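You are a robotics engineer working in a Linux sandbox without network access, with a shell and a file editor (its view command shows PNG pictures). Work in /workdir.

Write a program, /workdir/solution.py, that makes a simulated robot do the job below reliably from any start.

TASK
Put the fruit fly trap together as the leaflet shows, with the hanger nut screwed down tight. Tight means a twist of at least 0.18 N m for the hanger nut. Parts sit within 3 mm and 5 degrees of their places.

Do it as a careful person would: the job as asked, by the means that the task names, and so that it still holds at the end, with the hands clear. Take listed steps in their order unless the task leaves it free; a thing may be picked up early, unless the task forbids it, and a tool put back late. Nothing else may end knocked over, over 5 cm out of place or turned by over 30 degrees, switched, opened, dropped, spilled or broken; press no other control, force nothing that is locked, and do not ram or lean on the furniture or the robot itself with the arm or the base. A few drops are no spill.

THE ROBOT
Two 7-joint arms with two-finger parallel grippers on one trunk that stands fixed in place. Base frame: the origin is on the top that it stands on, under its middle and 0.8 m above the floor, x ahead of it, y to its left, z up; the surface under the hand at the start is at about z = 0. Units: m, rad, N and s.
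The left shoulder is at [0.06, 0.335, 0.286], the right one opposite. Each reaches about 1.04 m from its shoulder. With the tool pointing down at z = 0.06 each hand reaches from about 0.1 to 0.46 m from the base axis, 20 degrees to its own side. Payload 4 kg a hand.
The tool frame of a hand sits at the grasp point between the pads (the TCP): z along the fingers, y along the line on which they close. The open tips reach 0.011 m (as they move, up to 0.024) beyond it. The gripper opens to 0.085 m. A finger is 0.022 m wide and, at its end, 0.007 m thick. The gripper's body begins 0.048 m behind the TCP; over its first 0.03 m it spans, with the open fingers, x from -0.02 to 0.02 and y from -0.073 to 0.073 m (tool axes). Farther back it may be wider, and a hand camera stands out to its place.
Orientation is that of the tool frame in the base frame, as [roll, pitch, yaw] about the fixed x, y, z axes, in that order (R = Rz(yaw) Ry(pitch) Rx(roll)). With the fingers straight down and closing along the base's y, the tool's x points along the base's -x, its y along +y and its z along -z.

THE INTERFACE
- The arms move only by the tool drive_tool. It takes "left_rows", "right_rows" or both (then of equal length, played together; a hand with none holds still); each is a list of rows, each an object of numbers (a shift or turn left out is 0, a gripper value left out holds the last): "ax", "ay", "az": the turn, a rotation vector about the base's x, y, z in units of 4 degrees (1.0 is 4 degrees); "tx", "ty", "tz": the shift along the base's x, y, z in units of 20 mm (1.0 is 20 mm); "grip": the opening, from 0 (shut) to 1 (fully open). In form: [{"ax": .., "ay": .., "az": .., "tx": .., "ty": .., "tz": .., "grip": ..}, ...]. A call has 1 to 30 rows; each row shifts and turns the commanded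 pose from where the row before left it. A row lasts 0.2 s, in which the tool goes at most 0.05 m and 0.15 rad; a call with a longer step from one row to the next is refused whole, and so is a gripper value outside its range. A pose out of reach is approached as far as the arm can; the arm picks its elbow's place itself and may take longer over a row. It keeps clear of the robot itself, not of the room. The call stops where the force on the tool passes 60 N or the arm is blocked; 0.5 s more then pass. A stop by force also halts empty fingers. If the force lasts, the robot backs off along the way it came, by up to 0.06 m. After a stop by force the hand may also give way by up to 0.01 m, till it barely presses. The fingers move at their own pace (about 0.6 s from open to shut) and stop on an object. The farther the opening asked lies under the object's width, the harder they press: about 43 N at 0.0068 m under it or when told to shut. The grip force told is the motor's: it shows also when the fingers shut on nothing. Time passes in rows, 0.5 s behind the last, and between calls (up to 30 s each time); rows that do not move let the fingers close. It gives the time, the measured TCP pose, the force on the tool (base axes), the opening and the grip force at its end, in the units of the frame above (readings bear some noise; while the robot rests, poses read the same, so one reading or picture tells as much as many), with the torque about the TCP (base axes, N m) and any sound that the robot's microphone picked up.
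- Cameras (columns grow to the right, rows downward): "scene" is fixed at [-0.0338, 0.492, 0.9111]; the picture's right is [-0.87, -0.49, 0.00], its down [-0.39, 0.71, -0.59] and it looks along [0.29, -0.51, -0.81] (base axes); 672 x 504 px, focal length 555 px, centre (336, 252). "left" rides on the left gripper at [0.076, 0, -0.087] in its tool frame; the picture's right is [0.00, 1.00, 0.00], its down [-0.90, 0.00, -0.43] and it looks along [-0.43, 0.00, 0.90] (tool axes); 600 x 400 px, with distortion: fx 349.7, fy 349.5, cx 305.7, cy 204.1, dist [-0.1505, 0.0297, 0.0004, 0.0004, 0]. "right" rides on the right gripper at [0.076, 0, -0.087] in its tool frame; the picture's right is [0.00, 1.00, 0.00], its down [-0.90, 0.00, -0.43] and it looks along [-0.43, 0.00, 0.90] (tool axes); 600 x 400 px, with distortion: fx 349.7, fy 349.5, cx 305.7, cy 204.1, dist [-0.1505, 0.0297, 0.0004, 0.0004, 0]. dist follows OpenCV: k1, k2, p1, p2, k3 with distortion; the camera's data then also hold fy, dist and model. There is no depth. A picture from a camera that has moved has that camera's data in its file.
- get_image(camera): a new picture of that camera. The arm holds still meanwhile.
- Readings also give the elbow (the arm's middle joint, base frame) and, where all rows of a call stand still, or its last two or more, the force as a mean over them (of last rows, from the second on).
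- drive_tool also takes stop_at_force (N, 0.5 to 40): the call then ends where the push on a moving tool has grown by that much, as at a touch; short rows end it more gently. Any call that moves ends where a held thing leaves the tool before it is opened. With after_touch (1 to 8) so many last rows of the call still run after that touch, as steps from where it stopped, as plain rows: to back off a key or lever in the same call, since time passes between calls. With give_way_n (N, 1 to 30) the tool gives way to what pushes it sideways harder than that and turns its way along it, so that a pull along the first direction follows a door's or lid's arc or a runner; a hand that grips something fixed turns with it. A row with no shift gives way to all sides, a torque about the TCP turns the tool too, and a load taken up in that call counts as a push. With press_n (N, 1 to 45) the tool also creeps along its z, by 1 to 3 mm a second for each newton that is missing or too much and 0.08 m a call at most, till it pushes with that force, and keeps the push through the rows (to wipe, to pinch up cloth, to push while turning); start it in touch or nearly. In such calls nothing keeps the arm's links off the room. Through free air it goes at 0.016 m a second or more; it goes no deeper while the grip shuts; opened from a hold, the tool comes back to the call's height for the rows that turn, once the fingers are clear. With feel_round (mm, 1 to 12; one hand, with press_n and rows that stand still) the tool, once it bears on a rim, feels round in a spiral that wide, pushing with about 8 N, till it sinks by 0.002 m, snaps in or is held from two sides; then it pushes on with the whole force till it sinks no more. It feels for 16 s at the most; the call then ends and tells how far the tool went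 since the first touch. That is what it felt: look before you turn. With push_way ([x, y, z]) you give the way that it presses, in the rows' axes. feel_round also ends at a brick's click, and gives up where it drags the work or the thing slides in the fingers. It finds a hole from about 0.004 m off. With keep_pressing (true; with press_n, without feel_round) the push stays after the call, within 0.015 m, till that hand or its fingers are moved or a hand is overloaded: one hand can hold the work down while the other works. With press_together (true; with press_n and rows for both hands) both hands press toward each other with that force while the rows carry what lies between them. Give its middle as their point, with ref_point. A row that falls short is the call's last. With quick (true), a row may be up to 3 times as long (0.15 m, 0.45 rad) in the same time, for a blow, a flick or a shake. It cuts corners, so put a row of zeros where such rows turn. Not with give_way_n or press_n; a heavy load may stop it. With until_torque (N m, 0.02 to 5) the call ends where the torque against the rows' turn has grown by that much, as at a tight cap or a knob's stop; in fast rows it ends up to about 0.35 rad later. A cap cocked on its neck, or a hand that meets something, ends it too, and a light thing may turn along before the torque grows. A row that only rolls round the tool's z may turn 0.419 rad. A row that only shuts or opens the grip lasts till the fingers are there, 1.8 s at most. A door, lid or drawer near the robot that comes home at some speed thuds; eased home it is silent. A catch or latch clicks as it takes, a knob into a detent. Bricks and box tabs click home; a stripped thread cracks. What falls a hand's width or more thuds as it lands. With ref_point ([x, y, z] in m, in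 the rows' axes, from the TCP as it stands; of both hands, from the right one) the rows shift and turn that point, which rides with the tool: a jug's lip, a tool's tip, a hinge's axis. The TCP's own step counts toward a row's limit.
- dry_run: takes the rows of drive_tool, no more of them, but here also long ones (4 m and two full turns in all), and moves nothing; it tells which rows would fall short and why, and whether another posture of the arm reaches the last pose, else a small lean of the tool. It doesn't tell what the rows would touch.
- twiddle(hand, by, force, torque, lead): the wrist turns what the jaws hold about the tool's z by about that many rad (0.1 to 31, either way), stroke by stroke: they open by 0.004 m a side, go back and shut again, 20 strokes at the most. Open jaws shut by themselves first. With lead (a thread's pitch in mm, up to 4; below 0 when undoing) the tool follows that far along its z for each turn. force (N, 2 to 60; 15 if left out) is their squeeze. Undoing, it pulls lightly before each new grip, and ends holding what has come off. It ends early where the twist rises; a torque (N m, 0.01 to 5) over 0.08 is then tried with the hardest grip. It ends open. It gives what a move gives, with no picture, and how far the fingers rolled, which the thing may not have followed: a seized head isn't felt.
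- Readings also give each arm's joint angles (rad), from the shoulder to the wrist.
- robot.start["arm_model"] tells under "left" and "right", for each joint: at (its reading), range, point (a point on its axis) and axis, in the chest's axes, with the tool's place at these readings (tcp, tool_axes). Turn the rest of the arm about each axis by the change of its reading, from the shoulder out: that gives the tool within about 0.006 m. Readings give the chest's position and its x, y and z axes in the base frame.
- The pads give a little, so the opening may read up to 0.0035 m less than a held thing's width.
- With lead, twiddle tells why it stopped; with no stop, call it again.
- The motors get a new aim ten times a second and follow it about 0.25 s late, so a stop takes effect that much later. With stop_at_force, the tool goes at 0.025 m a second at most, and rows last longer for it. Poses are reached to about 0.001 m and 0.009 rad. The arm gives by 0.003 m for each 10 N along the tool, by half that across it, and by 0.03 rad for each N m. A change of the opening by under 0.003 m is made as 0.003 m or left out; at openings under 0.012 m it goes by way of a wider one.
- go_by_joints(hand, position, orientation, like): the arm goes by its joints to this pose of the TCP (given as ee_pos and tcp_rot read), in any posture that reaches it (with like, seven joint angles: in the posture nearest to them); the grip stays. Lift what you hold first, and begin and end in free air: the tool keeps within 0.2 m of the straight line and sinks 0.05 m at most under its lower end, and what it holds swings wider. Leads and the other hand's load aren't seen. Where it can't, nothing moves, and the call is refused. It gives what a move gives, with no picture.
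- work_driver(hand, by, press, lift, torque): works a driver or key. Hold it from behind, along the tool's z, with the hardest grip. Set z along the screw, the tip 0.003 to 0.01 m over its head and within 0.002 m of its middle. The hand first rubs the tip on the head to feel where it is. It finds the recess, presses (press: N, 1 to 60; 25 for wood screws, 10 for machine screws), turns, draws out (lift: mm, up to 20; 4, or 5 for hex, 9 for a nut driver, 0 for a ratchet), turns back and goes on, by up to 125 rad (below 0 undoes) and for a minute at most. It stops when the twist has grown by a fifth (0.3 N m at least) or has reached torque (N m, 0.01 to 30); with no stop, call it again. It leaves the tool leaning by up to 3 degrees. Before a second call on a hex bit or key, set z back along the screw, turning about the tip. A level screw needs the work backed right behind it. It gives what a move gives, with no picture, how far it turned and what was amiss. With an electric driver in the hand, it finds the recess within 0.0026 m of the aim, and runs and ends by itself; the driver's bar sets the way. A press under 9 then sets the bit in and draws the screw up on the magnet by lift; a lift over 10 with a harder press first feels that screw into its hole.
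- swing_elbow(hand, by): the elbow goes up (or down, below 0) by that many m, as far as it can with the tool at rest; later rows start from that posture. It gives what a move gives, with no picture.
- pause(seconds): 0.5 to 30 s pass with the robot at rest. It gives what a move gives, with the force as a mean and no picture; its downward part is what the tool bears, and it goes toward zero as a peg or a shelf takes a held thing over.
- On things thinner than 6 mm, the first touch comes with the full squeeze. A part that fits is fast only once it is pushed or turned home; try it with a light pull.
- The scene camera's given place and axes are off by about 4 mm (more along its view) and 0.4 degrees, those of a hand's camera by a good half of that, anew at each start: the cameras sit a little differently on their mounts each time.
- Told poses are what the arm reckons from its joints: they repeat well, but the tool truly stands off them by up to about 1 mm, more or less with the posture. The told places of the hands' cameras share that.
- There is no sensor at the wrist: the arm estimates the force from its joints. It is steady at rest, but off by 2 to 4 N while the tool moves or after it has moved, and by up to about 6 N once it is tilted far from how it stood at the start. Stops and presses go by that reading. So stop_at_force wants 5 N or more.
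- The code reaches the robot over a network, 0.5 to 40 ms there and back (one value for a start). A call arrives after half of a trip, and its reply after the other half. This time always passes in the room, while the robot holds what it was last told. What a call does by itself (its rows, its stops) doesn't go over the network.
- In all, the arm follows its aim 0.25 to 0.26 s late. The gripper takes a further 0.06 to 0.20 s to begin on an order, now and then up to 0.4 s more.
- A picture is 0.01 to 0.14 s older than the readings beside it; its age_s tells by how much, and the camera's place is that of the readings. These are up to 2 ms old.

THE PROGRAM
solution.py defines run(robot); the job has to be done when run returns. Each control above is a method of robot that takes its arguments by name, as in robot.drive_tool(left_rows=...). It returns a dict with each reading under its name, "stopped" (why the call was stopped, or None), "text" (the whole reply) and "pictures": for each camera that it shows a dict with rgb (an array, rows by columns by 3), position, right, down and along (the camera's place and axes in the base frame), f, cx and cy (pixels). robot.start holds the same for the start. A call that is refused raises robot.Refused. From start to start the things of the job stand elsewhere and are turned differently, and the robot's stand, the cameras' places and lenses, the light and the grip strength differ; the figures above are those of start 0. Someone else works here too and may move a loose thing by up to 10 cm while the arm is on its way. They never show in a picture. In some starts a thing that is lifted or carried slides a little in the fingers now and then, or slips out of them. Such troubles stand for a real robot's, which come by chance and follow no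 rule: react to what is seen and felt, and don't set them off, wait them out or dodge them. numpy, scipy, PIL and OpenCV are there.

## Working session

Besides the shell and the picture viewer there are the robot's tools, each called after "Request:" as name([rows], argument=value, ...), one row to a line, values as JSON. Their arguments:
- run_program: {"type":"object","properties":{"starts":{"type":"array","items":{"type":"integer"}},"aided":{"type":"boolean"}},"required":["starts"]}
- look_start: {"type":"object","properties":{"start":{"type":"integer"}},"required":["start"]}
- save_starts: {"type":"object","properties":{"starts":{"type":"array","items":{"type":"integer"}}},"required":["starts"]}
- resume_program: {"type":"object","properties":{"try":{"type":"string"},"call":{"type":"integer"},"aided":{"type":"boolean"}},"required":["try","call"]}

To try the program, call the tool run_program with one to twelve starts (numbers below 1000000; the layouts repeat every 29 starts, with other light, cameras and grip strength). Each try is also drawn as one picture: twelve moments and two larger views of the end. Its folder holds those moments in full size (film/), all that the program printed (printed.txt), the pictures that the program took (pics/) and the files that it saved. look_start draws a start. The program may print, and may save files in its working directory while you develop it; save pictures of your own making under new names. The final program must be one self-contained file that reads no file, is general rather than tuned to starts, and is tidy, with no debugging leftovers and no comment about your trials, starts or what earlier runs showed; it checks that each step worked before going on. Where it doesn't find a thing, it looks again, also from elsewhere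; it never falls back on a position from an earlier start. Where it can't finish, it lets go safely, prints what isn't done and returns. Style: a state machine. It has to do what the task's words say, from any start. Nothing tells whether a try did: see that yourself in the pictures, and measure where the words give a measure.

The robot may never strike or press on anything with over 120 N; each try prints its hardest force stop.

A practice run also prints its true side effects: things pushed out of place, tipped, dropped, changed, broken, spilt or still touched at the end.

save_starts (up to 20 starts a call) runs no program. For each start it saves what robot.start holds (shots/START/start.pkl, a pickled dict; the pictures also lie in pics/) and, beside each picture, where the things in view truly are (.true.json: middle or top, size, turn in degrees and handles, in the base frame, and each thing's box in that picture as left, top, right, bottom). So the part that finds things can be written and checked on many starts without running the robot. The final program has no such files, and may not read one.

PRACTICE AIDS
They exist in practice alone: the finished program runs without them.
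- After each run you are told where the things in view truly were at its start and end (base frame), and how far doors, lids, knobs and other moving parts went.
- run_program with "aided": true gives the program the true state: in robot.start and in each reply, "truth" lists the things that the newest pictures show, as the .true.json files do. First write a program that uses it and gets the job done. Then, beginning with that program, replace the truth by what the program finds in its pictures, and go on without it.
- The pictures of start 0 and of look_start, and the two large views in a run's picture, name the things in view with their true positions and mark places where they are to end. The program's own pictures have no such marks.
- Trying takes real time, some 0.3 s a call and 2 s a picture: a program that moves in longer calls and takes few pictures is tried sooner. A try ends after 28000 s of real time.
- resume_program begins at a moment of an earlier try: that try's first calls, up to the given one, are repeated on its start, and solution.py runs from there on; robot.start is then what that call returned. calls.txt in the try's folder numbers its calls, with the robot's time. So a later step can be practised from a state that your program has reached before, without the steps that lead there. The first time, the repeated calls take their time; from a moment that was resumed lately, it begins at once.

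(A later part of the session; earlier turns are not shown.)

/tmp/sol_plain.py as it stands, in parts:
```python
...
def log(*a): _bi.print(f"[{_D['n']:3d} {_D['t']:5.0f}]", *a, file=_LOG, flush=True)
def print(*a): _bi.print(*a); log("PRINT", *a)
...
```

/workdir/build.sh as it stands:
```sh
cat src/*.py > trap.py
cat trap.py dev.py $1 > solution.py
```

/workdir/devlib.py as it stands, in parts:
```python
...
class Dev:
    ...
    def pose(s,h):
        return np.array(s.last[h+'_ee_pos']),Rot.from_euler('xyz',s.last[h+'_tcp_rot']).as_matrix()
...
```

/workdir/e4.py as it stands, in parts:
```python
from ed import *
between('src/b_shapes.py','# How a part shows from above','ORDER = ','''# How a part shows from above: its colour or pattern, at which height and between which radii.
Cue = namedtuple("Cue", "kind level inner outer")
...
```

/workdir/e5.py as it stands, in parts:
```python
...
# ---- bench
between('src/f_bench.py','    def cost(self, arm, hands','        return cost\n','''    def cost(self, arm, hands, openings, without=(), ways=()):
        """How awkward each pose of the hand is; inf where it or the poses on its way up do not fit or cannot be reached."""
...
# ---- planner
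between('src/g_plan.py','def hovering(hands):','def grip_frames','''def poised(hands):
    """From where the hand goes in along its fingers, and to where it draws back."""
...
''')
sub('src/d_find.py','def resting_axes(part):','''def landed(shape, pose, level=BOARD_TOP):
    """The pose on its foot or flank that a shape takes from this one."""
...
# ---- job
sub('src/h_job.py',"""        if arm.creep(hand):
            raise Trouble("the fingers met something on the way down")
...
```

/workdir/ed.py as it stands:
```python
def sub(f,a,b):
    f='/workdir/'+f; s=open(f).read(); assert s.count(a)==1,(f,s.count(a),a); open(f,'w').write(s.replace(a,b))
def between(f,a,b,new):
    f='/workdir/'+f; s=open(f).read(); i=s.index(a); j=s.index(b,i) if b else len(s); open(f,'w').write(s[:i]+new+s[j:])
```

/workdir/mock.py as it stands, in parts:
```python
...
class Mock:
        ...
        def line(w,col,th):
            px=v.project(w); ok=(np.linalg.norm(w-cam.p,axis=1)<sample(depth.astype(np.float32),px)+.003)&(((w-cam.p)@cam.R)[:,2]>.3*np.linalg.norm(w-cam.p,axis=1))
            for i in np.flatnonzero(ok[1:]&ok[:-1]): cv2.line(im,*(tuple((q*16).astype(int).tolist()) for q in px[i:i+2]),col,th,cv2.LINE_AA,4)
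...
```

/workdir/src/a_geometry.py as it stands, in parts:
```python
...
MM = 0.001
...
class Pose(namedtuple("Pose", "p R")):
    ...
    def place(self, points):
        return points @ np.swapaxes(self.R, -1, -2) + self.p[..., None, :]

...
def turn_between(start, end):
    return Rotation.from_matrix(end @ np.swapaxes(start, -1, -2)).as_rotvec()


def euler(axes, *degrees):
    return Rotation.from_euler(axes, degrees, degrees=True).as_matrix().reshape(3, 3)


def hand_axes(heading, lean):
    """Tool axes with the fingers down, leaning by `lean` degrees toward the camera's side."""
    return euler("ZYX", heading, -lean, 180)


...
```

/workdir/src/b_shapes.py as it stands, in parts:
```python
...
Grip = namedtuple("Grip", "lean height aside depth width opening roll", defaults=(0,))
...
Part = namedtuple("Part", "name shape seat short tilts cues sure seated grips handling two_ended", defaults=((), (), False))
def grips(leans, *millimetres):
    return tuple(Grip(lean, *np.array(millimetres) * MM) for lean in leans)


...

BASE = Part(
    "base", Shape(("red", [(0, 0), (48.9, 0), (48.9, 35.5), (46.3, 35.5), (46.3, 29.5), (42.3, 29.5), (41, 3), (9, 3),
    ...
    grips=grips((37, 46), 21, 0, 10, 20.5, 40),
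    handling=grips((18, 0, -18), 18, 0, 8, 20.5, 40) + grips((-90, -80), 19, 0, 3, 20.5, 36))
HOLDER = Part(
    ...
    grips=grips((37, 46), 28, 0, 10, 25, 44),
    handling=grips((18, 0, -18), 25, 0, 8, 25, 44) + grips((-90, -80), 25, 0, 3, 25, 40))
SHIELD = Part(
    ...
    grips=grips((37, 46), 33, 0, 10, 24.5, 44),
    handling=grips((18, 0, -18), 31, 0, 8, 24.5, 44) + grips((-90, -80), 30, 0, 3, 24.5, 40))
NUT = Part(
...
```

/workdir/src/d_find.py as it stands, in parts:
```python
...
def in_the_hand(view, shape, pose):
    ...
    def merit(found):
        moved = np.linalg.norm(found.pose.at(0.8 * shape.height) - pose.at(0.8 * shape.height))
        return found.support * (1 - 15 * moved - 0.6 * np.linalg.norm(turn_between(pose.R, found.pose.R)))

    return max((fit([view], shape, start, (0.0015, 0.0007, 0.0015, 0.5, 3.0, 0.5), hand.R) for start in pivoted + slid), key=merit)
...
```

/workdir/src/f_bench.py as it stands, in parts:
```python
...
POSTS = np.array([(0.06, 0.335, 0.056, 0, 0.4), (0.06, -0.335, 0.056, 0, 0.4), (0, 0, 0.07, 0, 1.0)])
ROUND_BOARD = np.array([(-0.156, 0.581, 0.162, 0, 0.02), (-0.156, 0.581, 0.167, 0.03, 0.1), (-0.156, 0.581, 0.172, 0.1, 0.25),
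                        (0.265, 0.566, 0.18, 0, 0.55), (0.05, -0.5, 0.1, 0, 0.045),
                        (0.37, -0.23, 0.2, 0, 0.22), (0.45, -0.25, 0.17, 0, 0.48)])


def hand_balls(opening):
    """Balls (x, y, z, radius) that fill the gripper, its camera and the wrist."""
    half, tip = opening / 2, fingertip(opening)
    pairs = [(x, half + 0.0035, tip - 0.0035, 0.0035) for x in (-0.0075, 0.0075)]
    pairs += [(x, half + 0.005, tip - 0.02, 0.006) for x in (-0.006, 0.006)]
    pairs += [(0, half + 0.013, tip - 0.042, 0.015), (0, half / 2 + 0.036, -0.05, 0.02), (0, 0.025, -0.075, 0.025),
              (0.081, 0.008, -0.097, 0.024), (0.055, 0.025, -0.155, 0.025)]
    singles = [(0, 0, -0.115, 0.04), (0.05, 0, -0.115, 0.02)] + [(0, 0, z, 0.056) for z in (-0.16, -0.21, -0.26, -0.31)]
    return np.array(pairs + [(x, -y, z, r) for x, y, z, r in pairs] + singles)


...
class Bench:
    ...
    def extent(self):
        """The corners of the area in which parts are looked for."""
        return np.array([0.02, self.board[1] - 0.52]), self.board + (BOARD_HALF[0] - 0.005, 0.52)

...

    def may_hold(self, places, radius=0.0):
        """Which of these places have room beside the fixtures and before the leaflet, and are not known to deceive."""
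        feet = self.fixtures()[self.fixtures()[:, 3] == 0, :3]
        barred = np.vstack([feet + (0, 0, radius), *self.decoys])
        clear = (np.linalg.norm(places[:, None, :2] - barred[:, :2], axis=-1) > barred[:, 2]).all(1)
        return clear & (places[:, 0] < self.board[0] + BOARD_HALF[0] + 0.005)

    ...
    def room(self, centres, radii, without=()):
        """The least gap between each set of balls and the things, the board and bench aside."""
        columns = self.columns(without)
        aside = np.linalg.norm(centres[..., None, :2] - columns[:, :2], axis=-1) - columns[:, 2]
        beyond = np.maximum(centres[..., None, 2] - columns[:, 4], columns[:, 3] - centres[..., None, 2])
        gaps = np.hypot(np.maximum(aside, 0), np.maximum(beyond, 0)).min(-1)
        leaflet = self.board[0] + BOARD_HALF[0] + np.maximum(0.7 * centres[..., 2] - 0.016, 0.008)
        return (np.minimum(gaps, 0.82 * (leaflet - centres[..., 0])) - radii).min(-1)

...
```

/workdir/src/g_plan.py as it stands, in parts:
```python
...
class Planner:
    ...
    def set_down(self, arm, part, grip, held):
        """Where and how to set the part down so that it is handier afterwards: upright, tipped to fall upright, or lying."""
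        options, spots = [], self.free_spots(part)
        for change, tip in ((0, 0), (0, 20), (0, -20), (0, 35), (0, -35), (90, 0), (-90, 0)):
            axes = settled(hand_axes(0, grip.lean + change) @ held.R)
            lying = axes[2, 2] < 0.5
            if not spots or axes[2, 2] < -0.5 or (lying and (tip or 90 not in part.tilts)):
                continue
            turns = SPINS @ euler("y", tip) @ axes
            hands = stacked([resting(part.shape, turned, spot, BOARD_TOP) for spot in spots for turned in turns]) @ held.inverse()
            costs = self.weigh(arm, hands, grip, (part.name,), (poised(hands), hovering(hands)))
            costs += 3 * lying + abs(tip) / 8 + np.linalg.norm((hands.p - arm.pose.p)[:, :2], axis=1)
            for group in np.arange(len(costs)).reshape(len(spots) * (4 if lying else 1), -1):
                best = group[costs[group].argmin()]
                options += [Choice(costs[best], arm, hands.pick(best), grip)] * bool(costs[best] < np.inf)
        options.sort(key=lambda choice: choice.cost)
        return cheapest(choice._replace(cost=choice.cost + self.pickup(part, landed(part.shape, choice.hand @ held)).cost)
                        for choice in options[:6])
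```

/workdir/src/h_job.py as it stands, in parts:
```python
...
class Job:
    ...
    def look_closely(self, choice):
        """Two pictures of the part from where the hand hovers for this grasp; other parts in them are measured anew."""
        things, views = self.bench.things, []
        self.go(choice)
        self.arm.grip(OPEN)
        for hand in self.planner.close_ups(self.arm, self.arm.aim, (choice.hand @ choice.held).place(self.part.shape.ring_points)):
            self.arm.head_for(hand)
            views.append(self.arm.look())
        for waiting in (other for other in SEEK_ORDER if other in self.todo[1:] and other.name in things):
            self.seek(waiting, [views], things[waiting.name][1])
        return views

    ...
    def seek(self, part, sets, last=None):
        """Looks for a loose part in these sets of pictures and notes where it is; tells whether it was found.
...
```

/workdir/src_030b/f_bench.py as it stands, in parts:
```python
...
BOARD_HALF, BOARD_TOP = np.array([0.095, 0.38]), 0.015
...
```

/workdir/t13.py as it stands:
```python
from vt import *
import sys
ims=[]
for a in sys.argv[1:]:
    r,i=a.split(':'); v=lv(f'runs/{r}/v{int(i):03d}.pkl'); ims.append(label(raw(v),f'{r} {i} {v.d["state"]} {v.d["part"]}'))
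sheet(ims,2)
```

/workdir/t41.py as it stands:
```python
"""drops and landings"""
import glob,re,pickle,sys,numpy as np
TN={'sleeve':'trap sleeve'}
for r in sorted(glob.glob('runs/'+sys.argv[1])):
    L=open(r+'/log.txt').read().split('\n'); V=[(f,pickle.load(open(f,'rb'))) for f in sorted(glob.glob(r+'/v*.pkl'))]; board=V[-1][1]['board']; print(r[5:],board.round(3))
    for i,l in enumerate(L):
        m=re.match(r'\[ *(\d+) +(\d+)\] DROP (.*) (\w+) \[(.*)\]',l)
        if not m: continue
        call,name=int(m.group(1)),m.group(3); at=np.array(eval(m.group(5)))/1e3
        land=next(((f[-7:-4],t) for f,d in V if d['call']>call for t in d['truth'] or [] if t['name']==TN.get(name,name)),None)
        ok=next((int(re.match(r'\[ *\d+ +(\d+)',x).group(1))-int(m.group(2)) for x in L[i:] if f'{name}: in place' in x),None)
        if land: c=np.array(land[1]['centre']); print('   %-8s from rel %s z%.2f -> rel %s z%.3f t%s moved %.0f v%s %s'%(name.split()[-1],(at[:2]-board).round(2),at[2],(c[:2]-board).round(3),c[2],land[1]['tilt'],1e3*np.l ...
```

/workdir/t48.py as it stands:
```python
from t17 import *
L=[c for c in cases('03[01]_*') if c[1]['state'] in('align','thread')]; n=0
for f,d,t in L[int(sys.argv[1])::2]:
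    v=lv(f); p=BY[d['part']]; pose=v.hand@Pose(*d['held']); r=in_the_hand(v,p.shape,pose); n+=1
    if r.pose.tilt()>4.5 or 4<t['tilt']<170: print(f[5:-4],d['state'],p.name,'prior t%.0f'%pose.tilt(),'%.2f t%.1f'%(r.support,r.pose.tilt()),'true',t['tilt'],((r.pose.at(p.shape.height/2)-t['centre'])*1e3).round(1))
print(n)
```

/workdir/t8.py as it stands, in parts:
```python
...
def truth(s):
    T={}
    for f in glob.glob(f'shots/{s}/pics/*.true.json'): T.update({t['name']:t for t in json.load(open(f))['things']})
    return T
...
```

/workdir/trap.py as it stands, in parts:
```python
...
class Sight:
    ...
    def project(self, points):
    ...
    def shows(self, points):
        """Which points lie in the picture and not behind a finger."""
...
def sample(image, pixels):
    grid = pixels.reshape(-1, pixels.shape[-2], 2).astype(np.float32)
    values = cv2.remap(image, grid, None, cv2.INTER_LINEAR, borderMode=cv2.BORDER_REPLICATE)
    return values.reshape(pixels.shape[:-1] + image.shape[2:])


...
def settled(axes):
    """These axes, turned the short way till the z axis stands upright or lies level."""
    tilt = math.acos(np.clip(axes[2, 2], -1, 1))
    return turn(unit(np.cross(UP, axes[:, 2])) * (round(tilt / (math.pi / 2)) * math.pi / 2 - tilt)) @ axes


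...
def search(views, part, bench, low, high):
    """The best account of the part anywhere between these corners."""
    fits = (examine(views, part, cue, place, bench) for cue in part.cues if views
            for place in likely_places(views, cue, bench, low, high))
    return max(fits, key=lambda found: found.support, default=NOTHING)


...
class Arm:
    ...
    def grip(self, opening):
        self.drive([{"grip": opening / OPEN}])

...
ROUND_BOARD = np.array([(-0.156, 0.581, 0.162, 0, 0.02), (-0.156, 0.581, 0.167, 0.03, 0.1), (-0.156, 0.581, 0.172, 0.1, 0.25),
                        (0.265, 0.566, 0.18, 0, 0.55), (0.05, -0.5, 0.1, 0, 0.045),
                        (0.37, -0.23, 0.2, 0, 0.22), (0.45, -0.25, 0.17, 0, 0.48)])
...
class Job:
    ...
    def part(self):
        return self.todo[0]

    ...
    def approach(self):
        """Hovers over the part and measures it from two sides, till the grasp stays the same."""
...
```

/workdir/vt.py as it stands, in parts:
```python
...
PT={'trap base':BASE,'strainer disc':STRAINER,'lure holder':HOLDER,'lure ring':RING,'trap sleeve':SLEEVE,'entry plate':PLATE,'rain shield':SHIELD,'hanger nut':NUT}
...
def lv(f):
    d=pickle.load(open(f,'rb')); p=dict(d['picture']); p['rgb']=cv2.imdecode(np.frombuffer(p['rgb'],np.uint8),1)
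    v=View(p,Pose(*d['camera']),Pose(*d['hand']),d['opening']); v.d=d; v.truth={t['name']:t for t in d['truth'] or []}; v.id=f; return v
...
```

```bash
cd /workdir; python - <<'E'
from ed import *
sub('src/d_find.py','''        return found.support * (1 - 15 * moved - 0.6 * np.linalg.norm(turn_between(pose.R, found.pose.R)))
''','''        turned = np.linalg.norm(turn_between(pose.R, found.pose.R))
        return found.support * (1 - 15 * moved - 0.03 * turned / shape.radius)
''')
E
sh build.sh; export OMP_NUM_THREADS=1; (python t48.py 0 >a.txt & python t48.py 1 >b.txt; wait); sort a.txt b.txt
```

```text
030_start13/v056 thread entry plate prior t0 0.75 t0.1 true 5 [ 1.5 -0.9  1. ]
030_start4/v077 thread hanger nut prior t0 0.53 t9.6 true 0 [-1.   2.6 -0.1]
031_start21/v022 align strainer disc prior t0 0.67 t7.3 true 7 [0.7 1.3 0.5]
031_start26/v058 align sleeve prior t0 0.44 t7.0 true 8 [-0.1 -0.  -0.4]
031_start26/v059 thread sleeve prior t0 0.59 t8.5 true 8 [-0.6  1.   0.4]
031_start26/v069 thread sleeve prior t0 0.45 t5.3 true 2 [ -1.5  -2.8 -11.7]
031_start28/v051 align lure ring prior t0 0.53 t2.4 true 14 [ 1.7  2.5 -1.3]
031_start28/v052 thread lure ring prior t0 0.54 t1.1 true 9 [ 1.2  1.1 -0.5]
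031_start5/v046 align lure ring prior t0 0.66 t3.5 true 8 [ 1.2  1.4 -2.1]
121
122
```

```bash
cd /workdir; python - <<'E'
from ed import *
sub('src/h_job.py','''            self.seek(waiting, [views], things[waiting.name][1])
''','''            last = things[waiting.name][1]
            if any(view.shows(last.place(waiting.shape.ring_points)).mean() > 0.7 for view in views):
                self.seek(waiting, [views], last)
''')
E
sh build.sh; cat x_drop.py; python t41.py '031_*' | cut -c1-150
```

```text
# ---- dev: lets parts fall during carries
_D['limit'] = 3200; _D['real'] = 6000
def _setup(job):
    import random
    rng = random.Random(int(abs(job.arms[0].picture['cx']) * 1e4)); inner = job.robot._r; st = dict(hold=None, k=0, done=set())
    def due():
        if not job.hold or job.part.name in st['done'] or _D['state'] in ('tighten',): st['hold'] = None; return False
        if st['hold'] is None: st['hold'] = 1; st['k'] = rng.choice([1, 1, 2, 2, 2, 3, 3, 4, 4, 5, 6])
        st['k'] -= 1
        return st['k'] <= 0
    def fall(h, rows):
        st['done'].add(job.part.name); rows = [dict(r) for r in rows]
        rows[rng.randrange(max(len(rows) - 2, 1))]['grip'] = (job.hold.grip.width + 0.007) / OPEN
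        inner.drive_tool(**{h + '_rows': rows}); r = dict(inner.drive_tool(**{h + '_rows': [{'grip': 0}]}))
        log('DROP', job.part.name, _D['state'], mm(r[h + '_ee_pos'])); r['stopped'] = 'the held thing left the tool (dev)'; return r
    class Dropper:
        start, Refused = inner.start, inner.Refused
        def __getattr__(s, name):
            def call(**k):
                h = k.get('hand') or ('left' if 'left_rows' in k else 'right')
                moving = name == 'go_by_joints' or (name == 'drive_tool' and len(k) == 1 and len(k[h + '_rows']) > 1)
                if moving and job.hold and job.hold.arm.name == h and due(): return fall(h, k.get(h + '_rows') or [{}, {}])
                return getattr(inner, name)(**k)
            return call
    job.robot._r = Dropper()
031_start13 [0.29  0.007]
   disc     from rel [-0.   -0.21] z0.27 -> rel [-0.003 -0.22 ] z0.032 t8 moved 9 v017 91
   holder   from rel [-0.09 -0.22] z0.27 -> rel [-0.087 -0.224] z0.025 t0 moved 7 v029 84
   ring     from rel [0.13 0.08] z0.26 -> rel [0.078 0.132] z0.030 t90 moved 70 v042 147
   sleeve   from rel [0.1  0.08] z0.26 -> rel [0.03  0.154] z0.060 t90 moved 106 v064 246
   plate    from rel [-0.03 -0.15] z0.15 -> rel [-0.002 -0.149] z0.031 t0 moved 33 v093 78
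   shield   from rel [-0.04  0.2 ] z0.33 -> rel [-0.131  0.215] z0.028 t10 moved 92 v105 82
   nut      from rel [-0.02 -0.16] z0.15 -> rel [-0.063 -0.145] z0.034 t0 moved 43 v123 340
031_start16 [0.286 0.054]
   disc     from rel [-0.01 -0.21] z0.26 -> rel [-0.011 -0.219] z0.027 t0 moved 8 v017 89
   holder   from rel [-0.05 -0.23] z0.26 -> rel [-0.061 -0.234] z0.025 t0 moved 6 v029 76
   ring     from rel [0.15 0.05] z0.26 -> rel [0.081 0.094] z0.030 t90 moved 81 v042 139
   sleeve   from rel [ 0.11 -0.08] z0.27 -> rel [ 0.067 -0.065] z0.049 t0 moved 44 v061 84
   plate    from rel [-0.1  -0.14] z0.26 -> rel [-0.095 -0.132] z0.031 t0 moved 10 v075 65
   shield   from rel [-0.06  0.19] z0.33 -> rel [-0.157  0.184] z0.018 t0 moved 100 v087 80
   nut      from rel [-0.09  0.15] z0.26 -> rel [-0.042  0.147] z0.029 t90 moved 48 v102 393
031_start18 [0.234 0.056]
   disc     from rel [-0.   -0.21] z0.26 -> rel [ 0.   -0.22] z0.032 t7 moved 9 v017 104
   holder   from rel [-0.11 -0.3 ] z0.26 -> rel [-0.113 -0.325] z0.020 t90 moved 22 v034 187
   ring     from rel [0.13 0.08] z0.26 -> rel [-0.022  0.069] z0.030 t90 moved 155 v056 FAILED
031_start20 [0.283 0.055]
   disc     from rel [-0.07 -0.22] z0.26 -> rel [-0.075 -0.223] z0.027 t0 moved 8 v017 76
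   holder   from rel [ 0.05 -0.3 ] z0.27 -> rel [ 0.046 -0.306] z0.025 t0 moved 3 v029 101
   ring     from rel [-0.05  0.15] z0.27 -> rel [-0.081  0.128] z0.030 t90 moved 38 v042 FAILED
031_start21 [0.287 0.007]
   disc     from rel [-0.   -0.21] z0.27 -> rel [-0.    -0.219] z0.032 t8 moved 8 v017 92
   holder   from rel [ 0.02 -0.38] z0.27 -> rel [ 0.023 -0.369] z0.025 t0 moved 7 v029 76
   ring     from rel [-0.05 -0.26] z0.27 -> rel [-0.169 -0.271] z0.015 t90 moved 117 v046 141
   sleeve   from rel [0.05 0.11] z0.27 -> rel [0.026 0.126] z0.049 t0 moved 26 v063 71
   plate    from rel [ 0.04 -0.05] z0.30 -> rel [ 0.072 -0.107] z0.032 t176 moved 63 v075 FAILED
031_start22 [0.235 0.003]
   disc     from rel [ 0.03 -0.28] z0.26 -> rel [ 0.023 -0.272] z0.027 t0 moved 6 v021 120
   holder   from rel [ 0.05 -0.26] z0.27 -> rel [ 0.048 -0.268] z0.025 t0 moved 6 v038 123
   ring     from rel [-0.04  0.1 ] z0.26 -> rel [-0.031  0.053] z0.052 t18 moved 51 v051 FAILED
031_start23 [0.284 0.056]
   disc     from rel [-0.01 -0.21] z0.26 -> rel [-0.009 -0.219] z0.027 t0 moved 7 v017 90
   holder   from rel [ 0.05 -0.38] z0.27 -> rel [ 0.051 -0.389] z0.021 t40 moved 7 v029 FAILED
031_start24 [0.288 0.056]
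   disc     from rel [-0.01 -0.21] z0.26 -> rel [-0.01 -0.22] z0.027 t0 moved 11 v017 89
   holder   from rel [ 0.03 -0.38] z0.27 -> rel [ 0.028 -0.371] z0.025 t0 moved 7 v029 95
   ring     from rel [-0.05 -0.13] z0.27 -> rel [ 0.139 -0.056] z0.242 t180 moved 207 v048 76
   sleeve   from rel [-0.01  0.1 ] z0.27 -> rel [-0.029  0.121] z0.049 t0 moved 28 v056 69
   plate    from rel [ 0.04 -0.06] z0.31 -> rel [ 0.101 -0.181] z0.029 t20 moved 133 v068 FAILED
031_start25 [0.237 0.005]
   disc     from rel [-0.01 -0.29] z0.26 -> rel [-0.017 -0.298] z0.027 t0 moved 6 v017 94
   holder   from rel [ 0.04 -0.39] z0.27 -> rel [ 0.045 -0.387] z0.022 t46 moved 2 v029 FAILED
031_start26 [0.285 0.057]
   disc     from rel [-0.01 -0.21] z0.26 -> rel [-0.011 -0.22 ] z0.027 t0 moved 9 v017 77
   holder   from rel [ 0.04 -0.3 ] z0.27 -> rel [ 0.044 -0.311] z0.025 t0 moved 8 v029 74
   ring     from rel [-0.07 -0.2 ] z0.26 -> rel [-0.08 -0.16] z0.030 t90 moved 45 v041 79
   sleeve   from rel [-0.07  0.07] z0.27 -> rel [-0.064  0.099] z0.049 t0 moved 26 v053 FAILED
031_start28 [0.287 0.006]
   disc     from rel [-0.07 -0.22] z0.26 -> rel [-0.076 -0.226] z0.027 t0 moved 8 v017 91
   holder   from rel [ 0.04 -0.39] z0.27 -> rel [ 0.045 -0.38 ] z0.025 t0 moved 6 v029 132
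   ring     from rel [-0.05 -0.15] z0.26 -> rel [-0.085 -0.148] z0.030 t91 moved 33 v046 103
   sleeve   from rel [-0.02  0.09] z0.27 -> rel [-0.041  0.113] z0.049 t0 moved 29 v058 79
   plate    from rel [ 0.04 -0.05] z0.30 -> rel [ 0.057 -0.072] z0.044 t22 moved 28 v070 69
   shield   from rel [ 0.15 -0.05] z0.26 -> rel [ 0.1   -0.004] z0.043 t137 moved 66 v083 FAILED
031_start5 [0.285 0.105]
   disc     from rel [ 0.02 -0.27] z0.26 -> rel [ 0.016 -0.261] z0.027 t0 moved 7 v017 80
   holder   from rel [ 0.03 -0.3 ] z0.27 -> rel [ 0.038 -0.309] z0.025 t0 moved 8 v029 105
   ring     from rel [-0.   -0.08] z0.27 -> rel [ 0.011 -0.064] z0.033 t8 moved 24 v041 93
   sleeve   from rel [0.05 0.1 ] z0.27 -> rel [0.027 0.123] z0.049 t0 moved 26 v053 71
   plate    from rel [ 0.03 -0.09] z0.31 -> rel [ 0.014 -0.124] z0.035 t148 moved 39 v065 FAILED
```

```bash
cd /workdir; cat > t49.py <<'E'
import glob,re,numpy as np,sys
for f in sorted(glob.glob('runs/*/log.txt')):
    if f<'runs/'+sys.argv[1]: continue
    L=open(f).read().split('\n'); board=None; tg=None; carries=0
    for i,l in enumerate(L):
        m=re.search(r'STATE approach.*board \[(.*)\]',l)
        if m: board=np.array(eval(m[1]))
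        if re.search(r'STATE (align|set_down)',l) and 'grip [' in ''.join(L[i-2:i]): tg=float(l[5:10]); carries+=1; g=re.findall(r'\[([\d., -]+)\] h',''.join(L[i-2:i]))[-1]
        if 'PRINT' in l and ('left the' in l) and '(dev)' not in l:
            p=[re.search(r'\[([\d., -]+)\] h',x) for x in L[i-6:i]]; p=[np.array(eval(x[1])) for x in p if x]
            print(f[5:-8],l[:70],'dt',float(l[5:10])-tg,'grasp rel',(np.array(eval(g))[:2]-board).round(),'at',p and ((p[-1][:2]-board).round(),p[-1][2]))
E
python t49.py 024
```

```text
027_start14 [145   277] PRINT lure ring, align: it has left the fingers dt 11.0 grasp rel [-107. -324.] at (array([-109., -307.]), np.float64(257.2))
027_start2 [246   442] PRINT rain shield, grasp: the right arm was stopped: stopp dt 54.0 grasp rel [   5. -139.] at (array([ 18., 256.]), np.float64(89.2))
027_start6 [318   543] PRINT hanger nut, set_down: the right arm was stopped: sto dt 6.0 grasp rel [ -4. 153.] at (array([ -6., 153.]), np.float64(264.4))
027_start8 [162   285] PRINT lure ring, align: the right arm was stopped: stopped dt 1.0 grasp rel [-115. -336.] at (array([-116., -336.]), np.float64(138.8))
027_start8 [222   383] PRINT lure ring, align: the right arm was stopped: stopped dt 1.0 grasp rel [ 6. -8.] at (array([ 6., -9.]), np.float64(231.7))
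030_start13 [382   730] PRINT hanger nut, grasp: the left arm was stopped: stopped dt 56.0 grasp rel [ -48. -153.] at (array([ -51., -149.]), np.float64(154.4))
030_start17 [180   358] PRINT sleeve, align: the left arm was stopped: stopped in  dt 4.0 grasp rel [-23.  83.] at (array([14., 10.]), np.float64(265.0))
030_start18 [292   605] PRINT rain shield, align: the right arm was stopped: stopp dt 2.0 grasp rel [ 16. 255.] at (array([ 28., 242.]), np.float64(263.8))
030_start2 [284   575] PRINT hanger nut, set_down: the right arm was stopped: sto dt 10.0 grasp rel [-90. 397.] at (array([-24., 146.]), np.float64(271.2))
030_start5 [222   481] PRINT lure ring, grasp: the left arm was stopped: stopped  dt 55.0 grasp rel [-119. -298.] at (array([ -74., -257.]), np.float64(129.1))
031_start13 [219   481] PRINT lure ring, set_down: it has left the fingers dt 22.0 grasp rel [ 69. 140.] at (array([ -42., -208.]), np.float64(143.6))
031_start13 [435   929] PRINT entry plate, grasp: the right arm was stopped: stopp dt 64.0 grasp rel [-61. 163.] at (array([  15., -166.]), np.float64(147.2))
031_start13 [648  1374] PRINT hanger nut, align: the left arm was stopped: stopped dt 1.0 grasp rel [ -62. -144.] at (array([ -62., -144.]), np.float64(256.2))
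031_start5 [384   815] PRINT entry plate, set_down: the right arm was stopped: st dt 7.0 grasp rel [  24. -141.] at (array([ -66., -197.]), np.float64(247.6))
```

```bash
cd /workdir; grep -A40 "DROP lure holder" runs/031_start23/log.txt | grep -v go_by | cut -c1-170 | head -32; python t13.py 031_start23:29 031_start23:30 031_start25:29 031_start25:30
```

```text
[125   274] DROP lure holder align [338.3, -326.9, 265.0]
[126   277]    drive r   [338.3, -326.9, 265.0] h105 F [1.0, -1.4, -2.0] Tz 0.11 op 0.0 the held thing left the tool (dev)
[126   277] PRINT lure holder, align: the right arm was stopped: the held thing left the tool (dev)
[126   277] STATE recover lure holder right 37 cost 0.3 cpu 46 real 442 board 
[128   280]    drive r  grip [338.3, -326.9, 264.9] h105 F [0.8, -1.3, -2.0] Tz 0.12 op 0.06 
[128   280] STATE locate lure holder right 37 cost 0.3 cpu 46 real 444 board 
[131   284]   search [29] lure holder sup 0.55 [333.3, -331.4, 18.6] t82 ERR [-1.7, 1.6, -2.4] tilt 82/40
[131   284] STATE approach lure holder right  cost 0.1 cpu 47 real 449 board [283.9, 55.9]
[137   292]   search [30, 31] lure holder sup 0.37 [331.9, -331.0, 10.1] t180 ERR [-3.1, 2.0, -10.9] tilt 180/40
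[137   292] PRINT lure holder, approach: it is not where it was seen
[137   292] STATE recover lure holder right  cost 0.3 cpu 48 real 460 board 
[139   295]    drive r  grip [427.5, -331.8, 264.7] h-0 F [0.5, 1.7, -0.2] Tz 0.09 op 0.0853 
[139   295] STATE locate lure holder right  cost 0.3 cpu 48 real 462 board 
[172   376] PRINT lure holder, locate: the lure holder is not to be seen
[172   376] STATE recover lure holder left  cost 0.7 cpu 50 real 545 board 
[173   377] STATE inspect lure holder left  cost 0.7 cpu 50 real 546 board 
[178   382]   fit find_trap [41, 42] base sup 0.59 [282.9, 53.3, 14.6] d [1.2, -0.5, -0.4] t0.0 ERR [-1.1, -0.7, -0.9] tilt 0/0 
[178   382]   fit find_trap [41, 42] base sup 0.59 [282.9, 53.3, 14.6] d [1.2, -0.5, -0.4] t0.0 ERR [-1.1, -0.7, -0.9] tilt 0/0 
[178   382]   fit find_trap [41, 42] base sup 0.55 [282.9, 53.3, 14.6] d [1.3, -0.5, -0.4] t0.0 ERR [-1.1, -0.7, -0.9] tilt 0/0 
[178   382]   fit find_trap [41, 42] base sup 0.55 [282.9, 53.3, 14.6] d [1.3, -0.5, -0.4] t0.0 ERR [-1.1, -0.7, -0.9] tilt 0/0 
[178   382] PRINT lure holder, inspect: it is not on the trap
[178   382] STATE recover lure holder left  cost 0.7 cpu 51 real 554 board 
[179   385] STATE approach lure holder left  cost 0.7 cpu 51 real 556 board [283.9, 55.9]
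[179   385] STATE locate lure holder left  cost 0.7 cpu 51 real 556 board 
```

View /workdir/v/a.png

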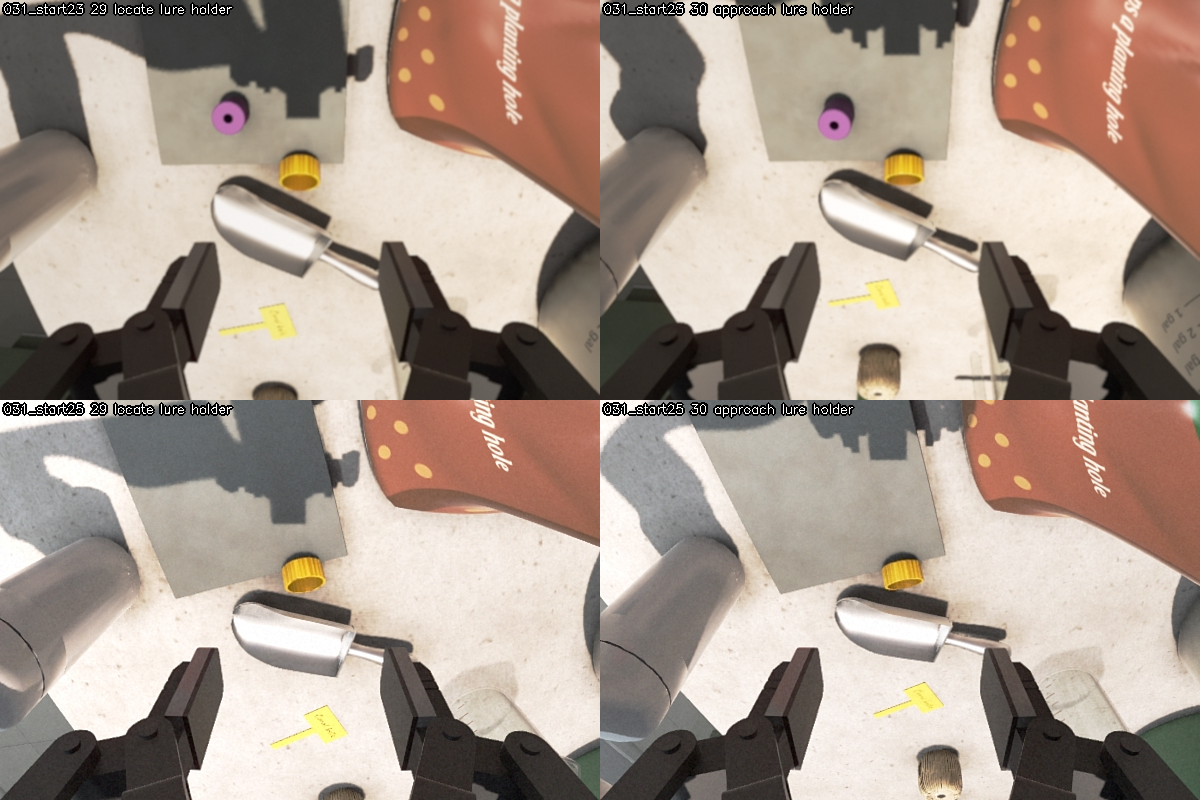

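```bash
cd /workdir; cat > t50.py <<'E'
from t8 import *
import collections
S=collections.defaultdict(list)
for s in range(29):
    T=truth(s); b=np.array((T.get('trap work board') or T.get('trap base') or {'centre':[.235,.005]})['centre'][:2])
    for k,t in T.items():
        if k not in PT: S[k].append([*(np.array(t['centre'][:2])-b),t['centre'][2],t.get('yaw',0),*(t.get('size') or (0,0,0))])
for k,v in S.items():
    v=np.array(v); print(k.ljust(24),len(v),np.median(v,0).round(3),'spread',np.ptp(v[:,:4],axis=0).round(3))
E
python t50.py; cat > t51.py <<'E'
"""top-down mosaic at bench level, relative to the board"""
from vt import *
import sys
z=float(sys.argv[2]); c=.001
xs=np.arange(-.28,.32,c); ys=np.arange(.66,-.66,-c); acc=[]
for f in sorted(glob.glob(f'runs/{sys.argv[1]}/v*.pkl')):
    v=lv(f)
    if v.hand.p[2]<.2: continue
    b=v.truth.get('trap work board',{}).get('centre') or BB if 'BB' in dir() else None
    if b is None: BB=b=[float(x) for x in sys.argv[3].split(',')]
    G=np.stack(np.meshgrid(xs[::-1]+b[0],ys+b[1],[z],indexing='ij'),-1)[:,:,0]
    ok=cv2.resize(v.shows(G[::6,::6]).astype(np.uint8),G.shape[1::-1])>0; ok&=((G-v.camera.p)@v.camera.R[:,2]>.1)
    d=np.linalg.norm((G-v.camera.p)[...,:2],axis=-1)+10*~ok
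    im=sample(v.picture['rgb'],v.project(G))
    if not acc: acc=[im,d]
    else: m=d<acc[1]; acc[0][m]=im[m]; acc[1][m]=d[m]
im=np.ascontiguousarray(acc[0][:,:,::-1])
def px(x,y): return int((ys[0]-y)/c),int((xs[-1]-x)/c)
for x in np.arange(-.2,.31,.1): cv2.line(im,px(x,.66),px(x,-.66),(255,0,0),1)
for y in np.arange(-.6,.61,.1): cv2.line(im,px(.32,y),px(-.28,y),(255,0,0),1)
for x,y,r,lo,hi in ROUND_BOARD: cv2.circle(im,px(x,y),int(r/c),(0,0,255),1)
cv2.imwrite('v/a.png',im)
E
python t51.py 031_start23 0.0 .285,.055
```

```text
trap leaflet             29 [  0.198   0.219   0.167 -91.      0.42    0.193   0.265] spread [0. 0. 0. 0.]
trap leaflet stand       26 [ 1.93e-01  2.20e-01  1.70e-02 -9.00e+01  2.20e-01  1.70e-01  3.40e-02] spread [0. 0. 0. 0.]
pouch top                29 [ 0.234 -0.112  0.127  0.     0.     0.     0.   ] spread [0. 0. 0. 0.]
measuring spoon          14 [ 2.25e-01  5.10e-02  4.00e-03 -2.50e+01  1.22e-01  3.90e-02  1.90e-02] spread [0. 0. 0. 0.]
mycorrhizae pouch        29 [ 1.74e-01 -7.70e-02  5.40e-02 -1.21e+02  1.52e-01  5.20e-02  1.00e-01] spread [0. 0. 0. 0.]
sack top                 29 [ 0.419 -0.25   0.332  0.     0.     0.     0.   ] spread [0. 0. 0. 0.]
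trap work board          22 [ 0.0e+00  0.0e+00  8.0e-03 -9.0e+01  7.6e-01  1.9e-01  1.5e-02] spread [0. 0. 0. 0.]
potting scoop            16 [ 5.00e-02 -4.75e-01  2.10e-02 -2.80e+01  2.19e-01  7.50e-02  4.10e-02] spread [0. 0. 0. 0.]
worm castings sack       28 [ 3.58e-01 -2.26e-01  1.06e-01 -1.25e+02  4.31e-01  4.13e-01  2.11e-01] spread [0. 0. 0. 0.]
bottle cap               10 [ 5.48e-01  7.50e-02  3.21e-01 -8.70e+01  4.60e-02  4.60e-02  1.60e-02] spread [1.9e-02 1.7e-01 0.0e+00 3.5e+01]
measuring jug            5 [ 2.15e-01 -6.65e-01  7.30e-02 -1.30e+02  1.73e-01  1.20e-01  1.45e-01] spread [0. 0. 0. 0.]
full water bottle        2 [ 5.48e-01  7.50e-02  1.63e-01 -8.70e+01  1.27e-01  1.27e-01  3.26e-01] spread [0. 0. 0. 0.]
plant label              1 [-1.50e-02 -6.20e-01  1.00e-03 -7.50e+01  6.20e-02  1.05e-01  2.00e-03] spread [0. 0. 0. 0.]
part-used water bottle   2 [ 5.67e-01 -9.50e-02  1.63e-01 -1.22e+02  1.27e-01  1.27e-01  3.26e-01] spread [0. 0. 0. 0.]
```

View /workdir/v/a.png

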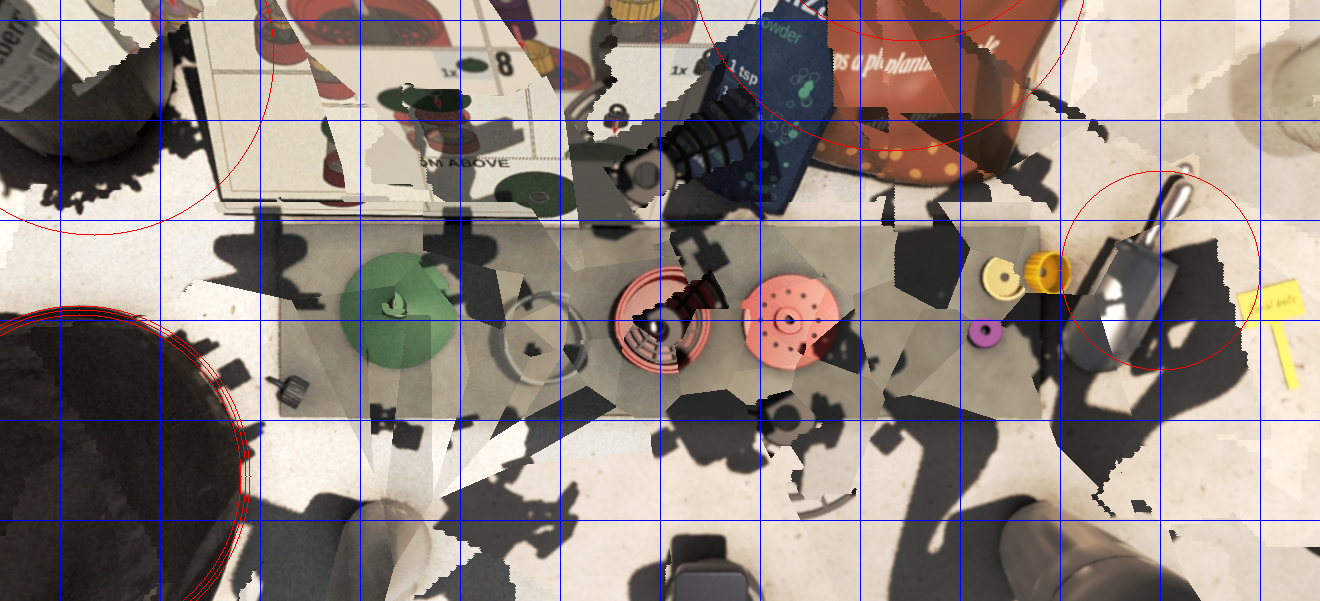

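```bash
cd /workdir; cp -r src src_031b; python - <<'E'
from ed import *
# A fixtures
between('src/f_bench.py','ROUND_BOARD = ','def hand_balls','''ROUND_BOARD = np.array([(-0.156, 0.581, 0.162, 0, 0.02), (-0.156, 0.581, 0.167, 0.03, 0.1), (-0.156, 0.581, 0.172, 0.1, 0.25),
                        (0.265, 0.566, 0.18, 0, 0.55),
                        (-0.012, -0.442, 0.042, 0, 0.043), (0.012, -0.455, 0.042, 0, 0.043), (0.04, -0.47, 0.042, 0, 0.043),
                        (0.085, -0.494, 0.025, 0, 0.043), (0.125, -0.515, 0.028, 0, 0.043),
                        (0.22, -0.28, 0.09, 0, 0.15), (0.37, -0.23, 0.2, 0, 0.22), (0.45, -0.25, 0.17, 0, 0.48)])


''')
sub('src/f_bench.py','''self.board + (BOARD_HALF[0] - 0.005, 0.52)''','''self.board + (BOARD_HALF[0] + 0.03, 0.52)''')
sub('src/f_bench.py','''    def may_hold(self''','''    def back(self, places):
        """The x at which the leaflet, the pouch or the sack begins behind each of these places."""
        return self.board[0] + BOARD_HALF[0] + np.clip(self.board[1] - 0.125 - places[..., 1], 0, 0.03)

    def may_hold(self''')
sub('src/f_bench.py','''(places[:, 0] < self.board[0] + BOARD_HALF[0] + 0.005)''','''(places[:, 0] < self.back(places) + 0.005)''')
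sub('src/f_bench.py','''leaflet = self.board[0] + BOARD_HALF[0] + np.maximum''','''leaflet = self.back(centres) + np.maximum''')
# C rim pinch
sub('src/b_shapes.py','''BASE = Part(''','''def by_the_rim(lean, height, reach, thickness):
    """The grips on both faces of a disc's rim, the fingertips `reach` short of its axis."""
    return tuple(Grip(lean, *np.array([height, 0, -reach, thickness, thickness + 24]) * MM, roll) for roll in (90, -90))


BASE = Part(''')
sub('src/b_shapes.py','''grips((-90, -80), 19, 0, 3, 20.5, 36))''','''by_the_rim(90, 1.3, 24, 2.6))''')
sub('src/b_shapes.py','''grips((-90, -80), 25, 0, 3, 25, 40))''','''by_the_rim(90, 4.5, 27, 9))''')
sub('src/b_shapes.py','''grips((-90, -80), 30, 0, 3, 24.5, 40))''','''by_the_rim(107, 18, 42, 2.8))''')
sub('src/g_plan.py','''        for change, tip in ((0, 0), (0, 20), (0, -20), (0, 35), (0, -35), (90, 0), (-90, 0)):
            axes = settled(hand_axes(0, grip.lean + change) @ held.R)
''','''        tips = (0, 20, -20, 35, -35) + (50, -50) * bool(part.shape.radius > 1.4 * part.shape.height)
        for change, tip in [(0, tip) for tip in tips] + [(90, 0), (-90, 0)]:
            axes = settled(hand_axes(0, grip.lean + change) @ euler("z", grip.roll) @ held.R)
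''')
E
sh build.sh; cat t18.py t34.py t15.py t26.py
```

```text
from t15 import *
def chain(P,b,p,pose):
    o=''
    for k in range(4):
        b.things[p.name]=(p.shape,pose); c=P.pickup(p,pose); o+=' '+d(c)+(' roll z%s'%c.hand.R[:,2].round(2) if c.grip and c.grip.roll else '')
        if c.cost==np.inf: return o,False
        if c.grip in p.grips and P.at_rod(c.arm,p,c.grip,c.held).cost<np.inf: return o,True
        e=P.set_down(c.arm,p,c.grip,c.held)
        if e.cost==np.inf: return o+' NOSPOT',False
        pose=e.hand@c.held; o+=f' >({pose.p[0]:.2f},{pose.p[1]:.2f},t{pose.tilt():.0f})'
    return o,False
if __name__=='__main__':
  for run,i,part in (('027_start18',87,NUT),('027_start2',89,NUT),('027_start14',37,RING)):
    arms,b,P,v=real(run,i); pose=Pose(*pickle.load(open(f'pose_{run}.pkl','rb'))); t0=time.time()
    print(run,pose.at(.018).round(3),pose.R[:,2].round(2),*chain(P,b,part,pose),'%.0fs'%(time.time()-t0))
"""monte carlo coverage: part tilt n seed"""
from t18 import *
BY={p.name.split()[-1]:p for p in ORDER}
def mc(part,tilt,n,seed):
    rng=np.random.default_rng(seed); out=[]
    for k in range(n):
        s=int(rng.integers(29)); arms,b,P=world(s,rng)
        done=ORDER[:ORDER.index(part)]
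        for p in done+(part,): b.things.pop(p.name,None)
        b.things['base']=(Shape(*BASE.shape.sections,*[x for p in done for x in p.shape.raised(p.seat)]),b.trap())
        while True:
            xy=np.r_[rng.uniform(.08,b.board[0]+.1),b.board[1]+rng.uniform(-.42,.46)]
            pose=resting(part.shape,euler('ZYZ',rng.uniform(0,360),tilt,rng.uniform(0,180)),xy,b.level(xy))
            pts=pose.place(part.shape.ring_points)
            if b.room(pts,0.0)>0.002 and (pts[:,2]>b.level(pts)-1e-4).all(): break
        o,ok=chain(P,b,part,pose); out.append((xy-[0,0],b.board,pose.R[:,2],ok,o))
        if not ok: print('  ',s,xy.round(3),'rel',(xy-b.board).round(2),pose.R[:,2].round(2),'room %.0f'%(1e3*b.room(pts,0.0,(part.name,))),o,flush=True)
    print(part.name,tilt,'ok %d/%d'%(sum(o[3] for o in out),n),'steps',np.bincount([o[4].count('>') for o in out if o[3]]),flush=True)
for a in sys.argv[1:]:
    p,t,n=a.split(':'); mc(BY[p],int(t),int(n),1)
"""why a real pose has no grasp"""
from t8 import *
def real(run,i):
    v=lv(f'runs/{run}/v{i:03d}.pkl'); s=int(run.split('start')[1])%29
    arms,b,P=world(s,np.random.default_rng(0)); b.board=v.d['board']
    BY={p.name:p for p in (BASE,)+ORDER}
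    b.things={k:(BY[k].shape,Pose(*p)) for k,p in v.d['things'].items()}
    b.things['base']=(Shape(*BASE.shape.sections,*[x for n in v.d['done'] for x in BY[n].shape.raised(BY[n].seat)]),b.trap())
    return arms,b,P,v
if __name__=='__main__':
  for run,i,part,j in (('027_start18',87,NUT,86),('027_start2',89,NUT,88),('027_start14',37,RING,36)):
    arms,b,P,v=real(run,i); w=lv(f'runs/{run}/v{j:03d}.pkl'); t=w.truth[part.name]
    pose=examine([w],part,np.array(t['centre']),b).pose; b.things[part.name]=(part.shape,pose)
    print(run,pose.at(.018).round(3),pose.R[:,2].round(2),'eye normal',pose.R[:,1].round(2)); pickle.dump(tuple(pose),open(f'pose_{run}.pkl','wb'))
    for grip in part.grips+part.handling:
        spins=HEADINGS+math.degrees(math.atan2(pose.R[2,1],pose.R[2,0]))*(pose.tilt()>2); hands=pose@grip_frames(grip,spins); hands=hands.pick(np.abs(hands.R[:,2,1])<.3)
        balls=np.vstack([hand_balls(o) for o in (grip.width,grip.opening)]); c=hands.place(balls[:,:3]); room=b.room(c,balls[:,3],(part.name,)); head=b.headroom(c,balls[:,3])
        ok=(head>0)&(room>-.01)
        for k in np.flatnonzero(ok)[:6]:
            h=hands.pick([k]); print('  lean',grip.lean,'h%.0f'%heading_of(h.R[0]),'z',h.R[0,:,2].round(2),'room %.0f head %.0f'%(room[k]*1e3,head[k]*1e3),[(a.chain.solve(h)[1].round(1)[0],a.chain.solve(a.high(h))[1].round(1)[0]) for a in arms])
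from t15 import *
def why(arms,b,part,pose,grips,n=40):
    out=[]
    for grip in grips:
        spins=np.arange(0,360,7.5)+math.degrees(math.atan2(pose.R[2,1],pose.R[2,0])); hands=pose@grip_frames(grip,spins); hands=hands.pick((hands.R[:,2,2]<0)&(np.abs(hands.R[:,2,1])<.4))
        if not len(hands.p): continue
        balls=np.vstack([hand_balls(o) for o in (grip.width,grip.opening)]); c=hands.place(balls[:,:3]); room=b.room(c,balls[:,3],(part.name,)); head=b.headroom(c,balls[:,3])
        r2=b.room(hovering(hands).place(balls[:,:3]),balls[:,3],(part.name,))
        S=[(a.chain.solve(hands)[1],a.chain.solve(a.high(hovering(hands)))[1]) for a in arms]
        for k in np.flatnonzero(head>-.002):
            if min(S[0][0][k],S[1][0][k])==np.inf: continue
            worst=np.argmin([b.room(c[k,[j]],balls[[j],3],(part.name,)) for j in range(len(balls))])
            out.append((-min(room[k],r2[k],head[k]+.004),'lean %d roll %d z%s sl %.2f room %.0f hov %.0f head %.1f worst %s at %s L %.1f/%.1f R %.1f/%.1f'%(grip.lean,grip.roll,hands.R[k,:,2].round(2),hands.R[k,2,1],room[k]*1e3,r2[k]*1e3,head[k]*1e3,(balls[worst]*1e3).round().astype(int),c[k,worst].round(2),S[0][0][k],S[0][1][k],S[1][0][k],S[1][1][k])))
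    for _,s in sorted(out)[:n]: print('  ',s)
if __name__=='__main__':
  for run,i in (('030_start5',81),('030_start18',67)):
    arms,b,P,v=real(run,i); w=lv(f'runs/{run}/v{i-1:03d}.pkl'); t=v.truth.get(NUT.name) or w.truth[NUT.name]
    b.things={k:x for k,x in b.things.items() if k=='base'}
    pose=examine([v,w],NUT,np.array(t['centre']),b).pose; pickle.dump(tuple(pose),open(f'pose_{run}.pkl','wb'))
    print(run,pose.at(.018).round(3),pose.R[:,2].round(2),b.board); why(arms,b,NUT,pose,NUT.handling,12)
  print(arms[0].chain.limits.round(2).tolist())
```

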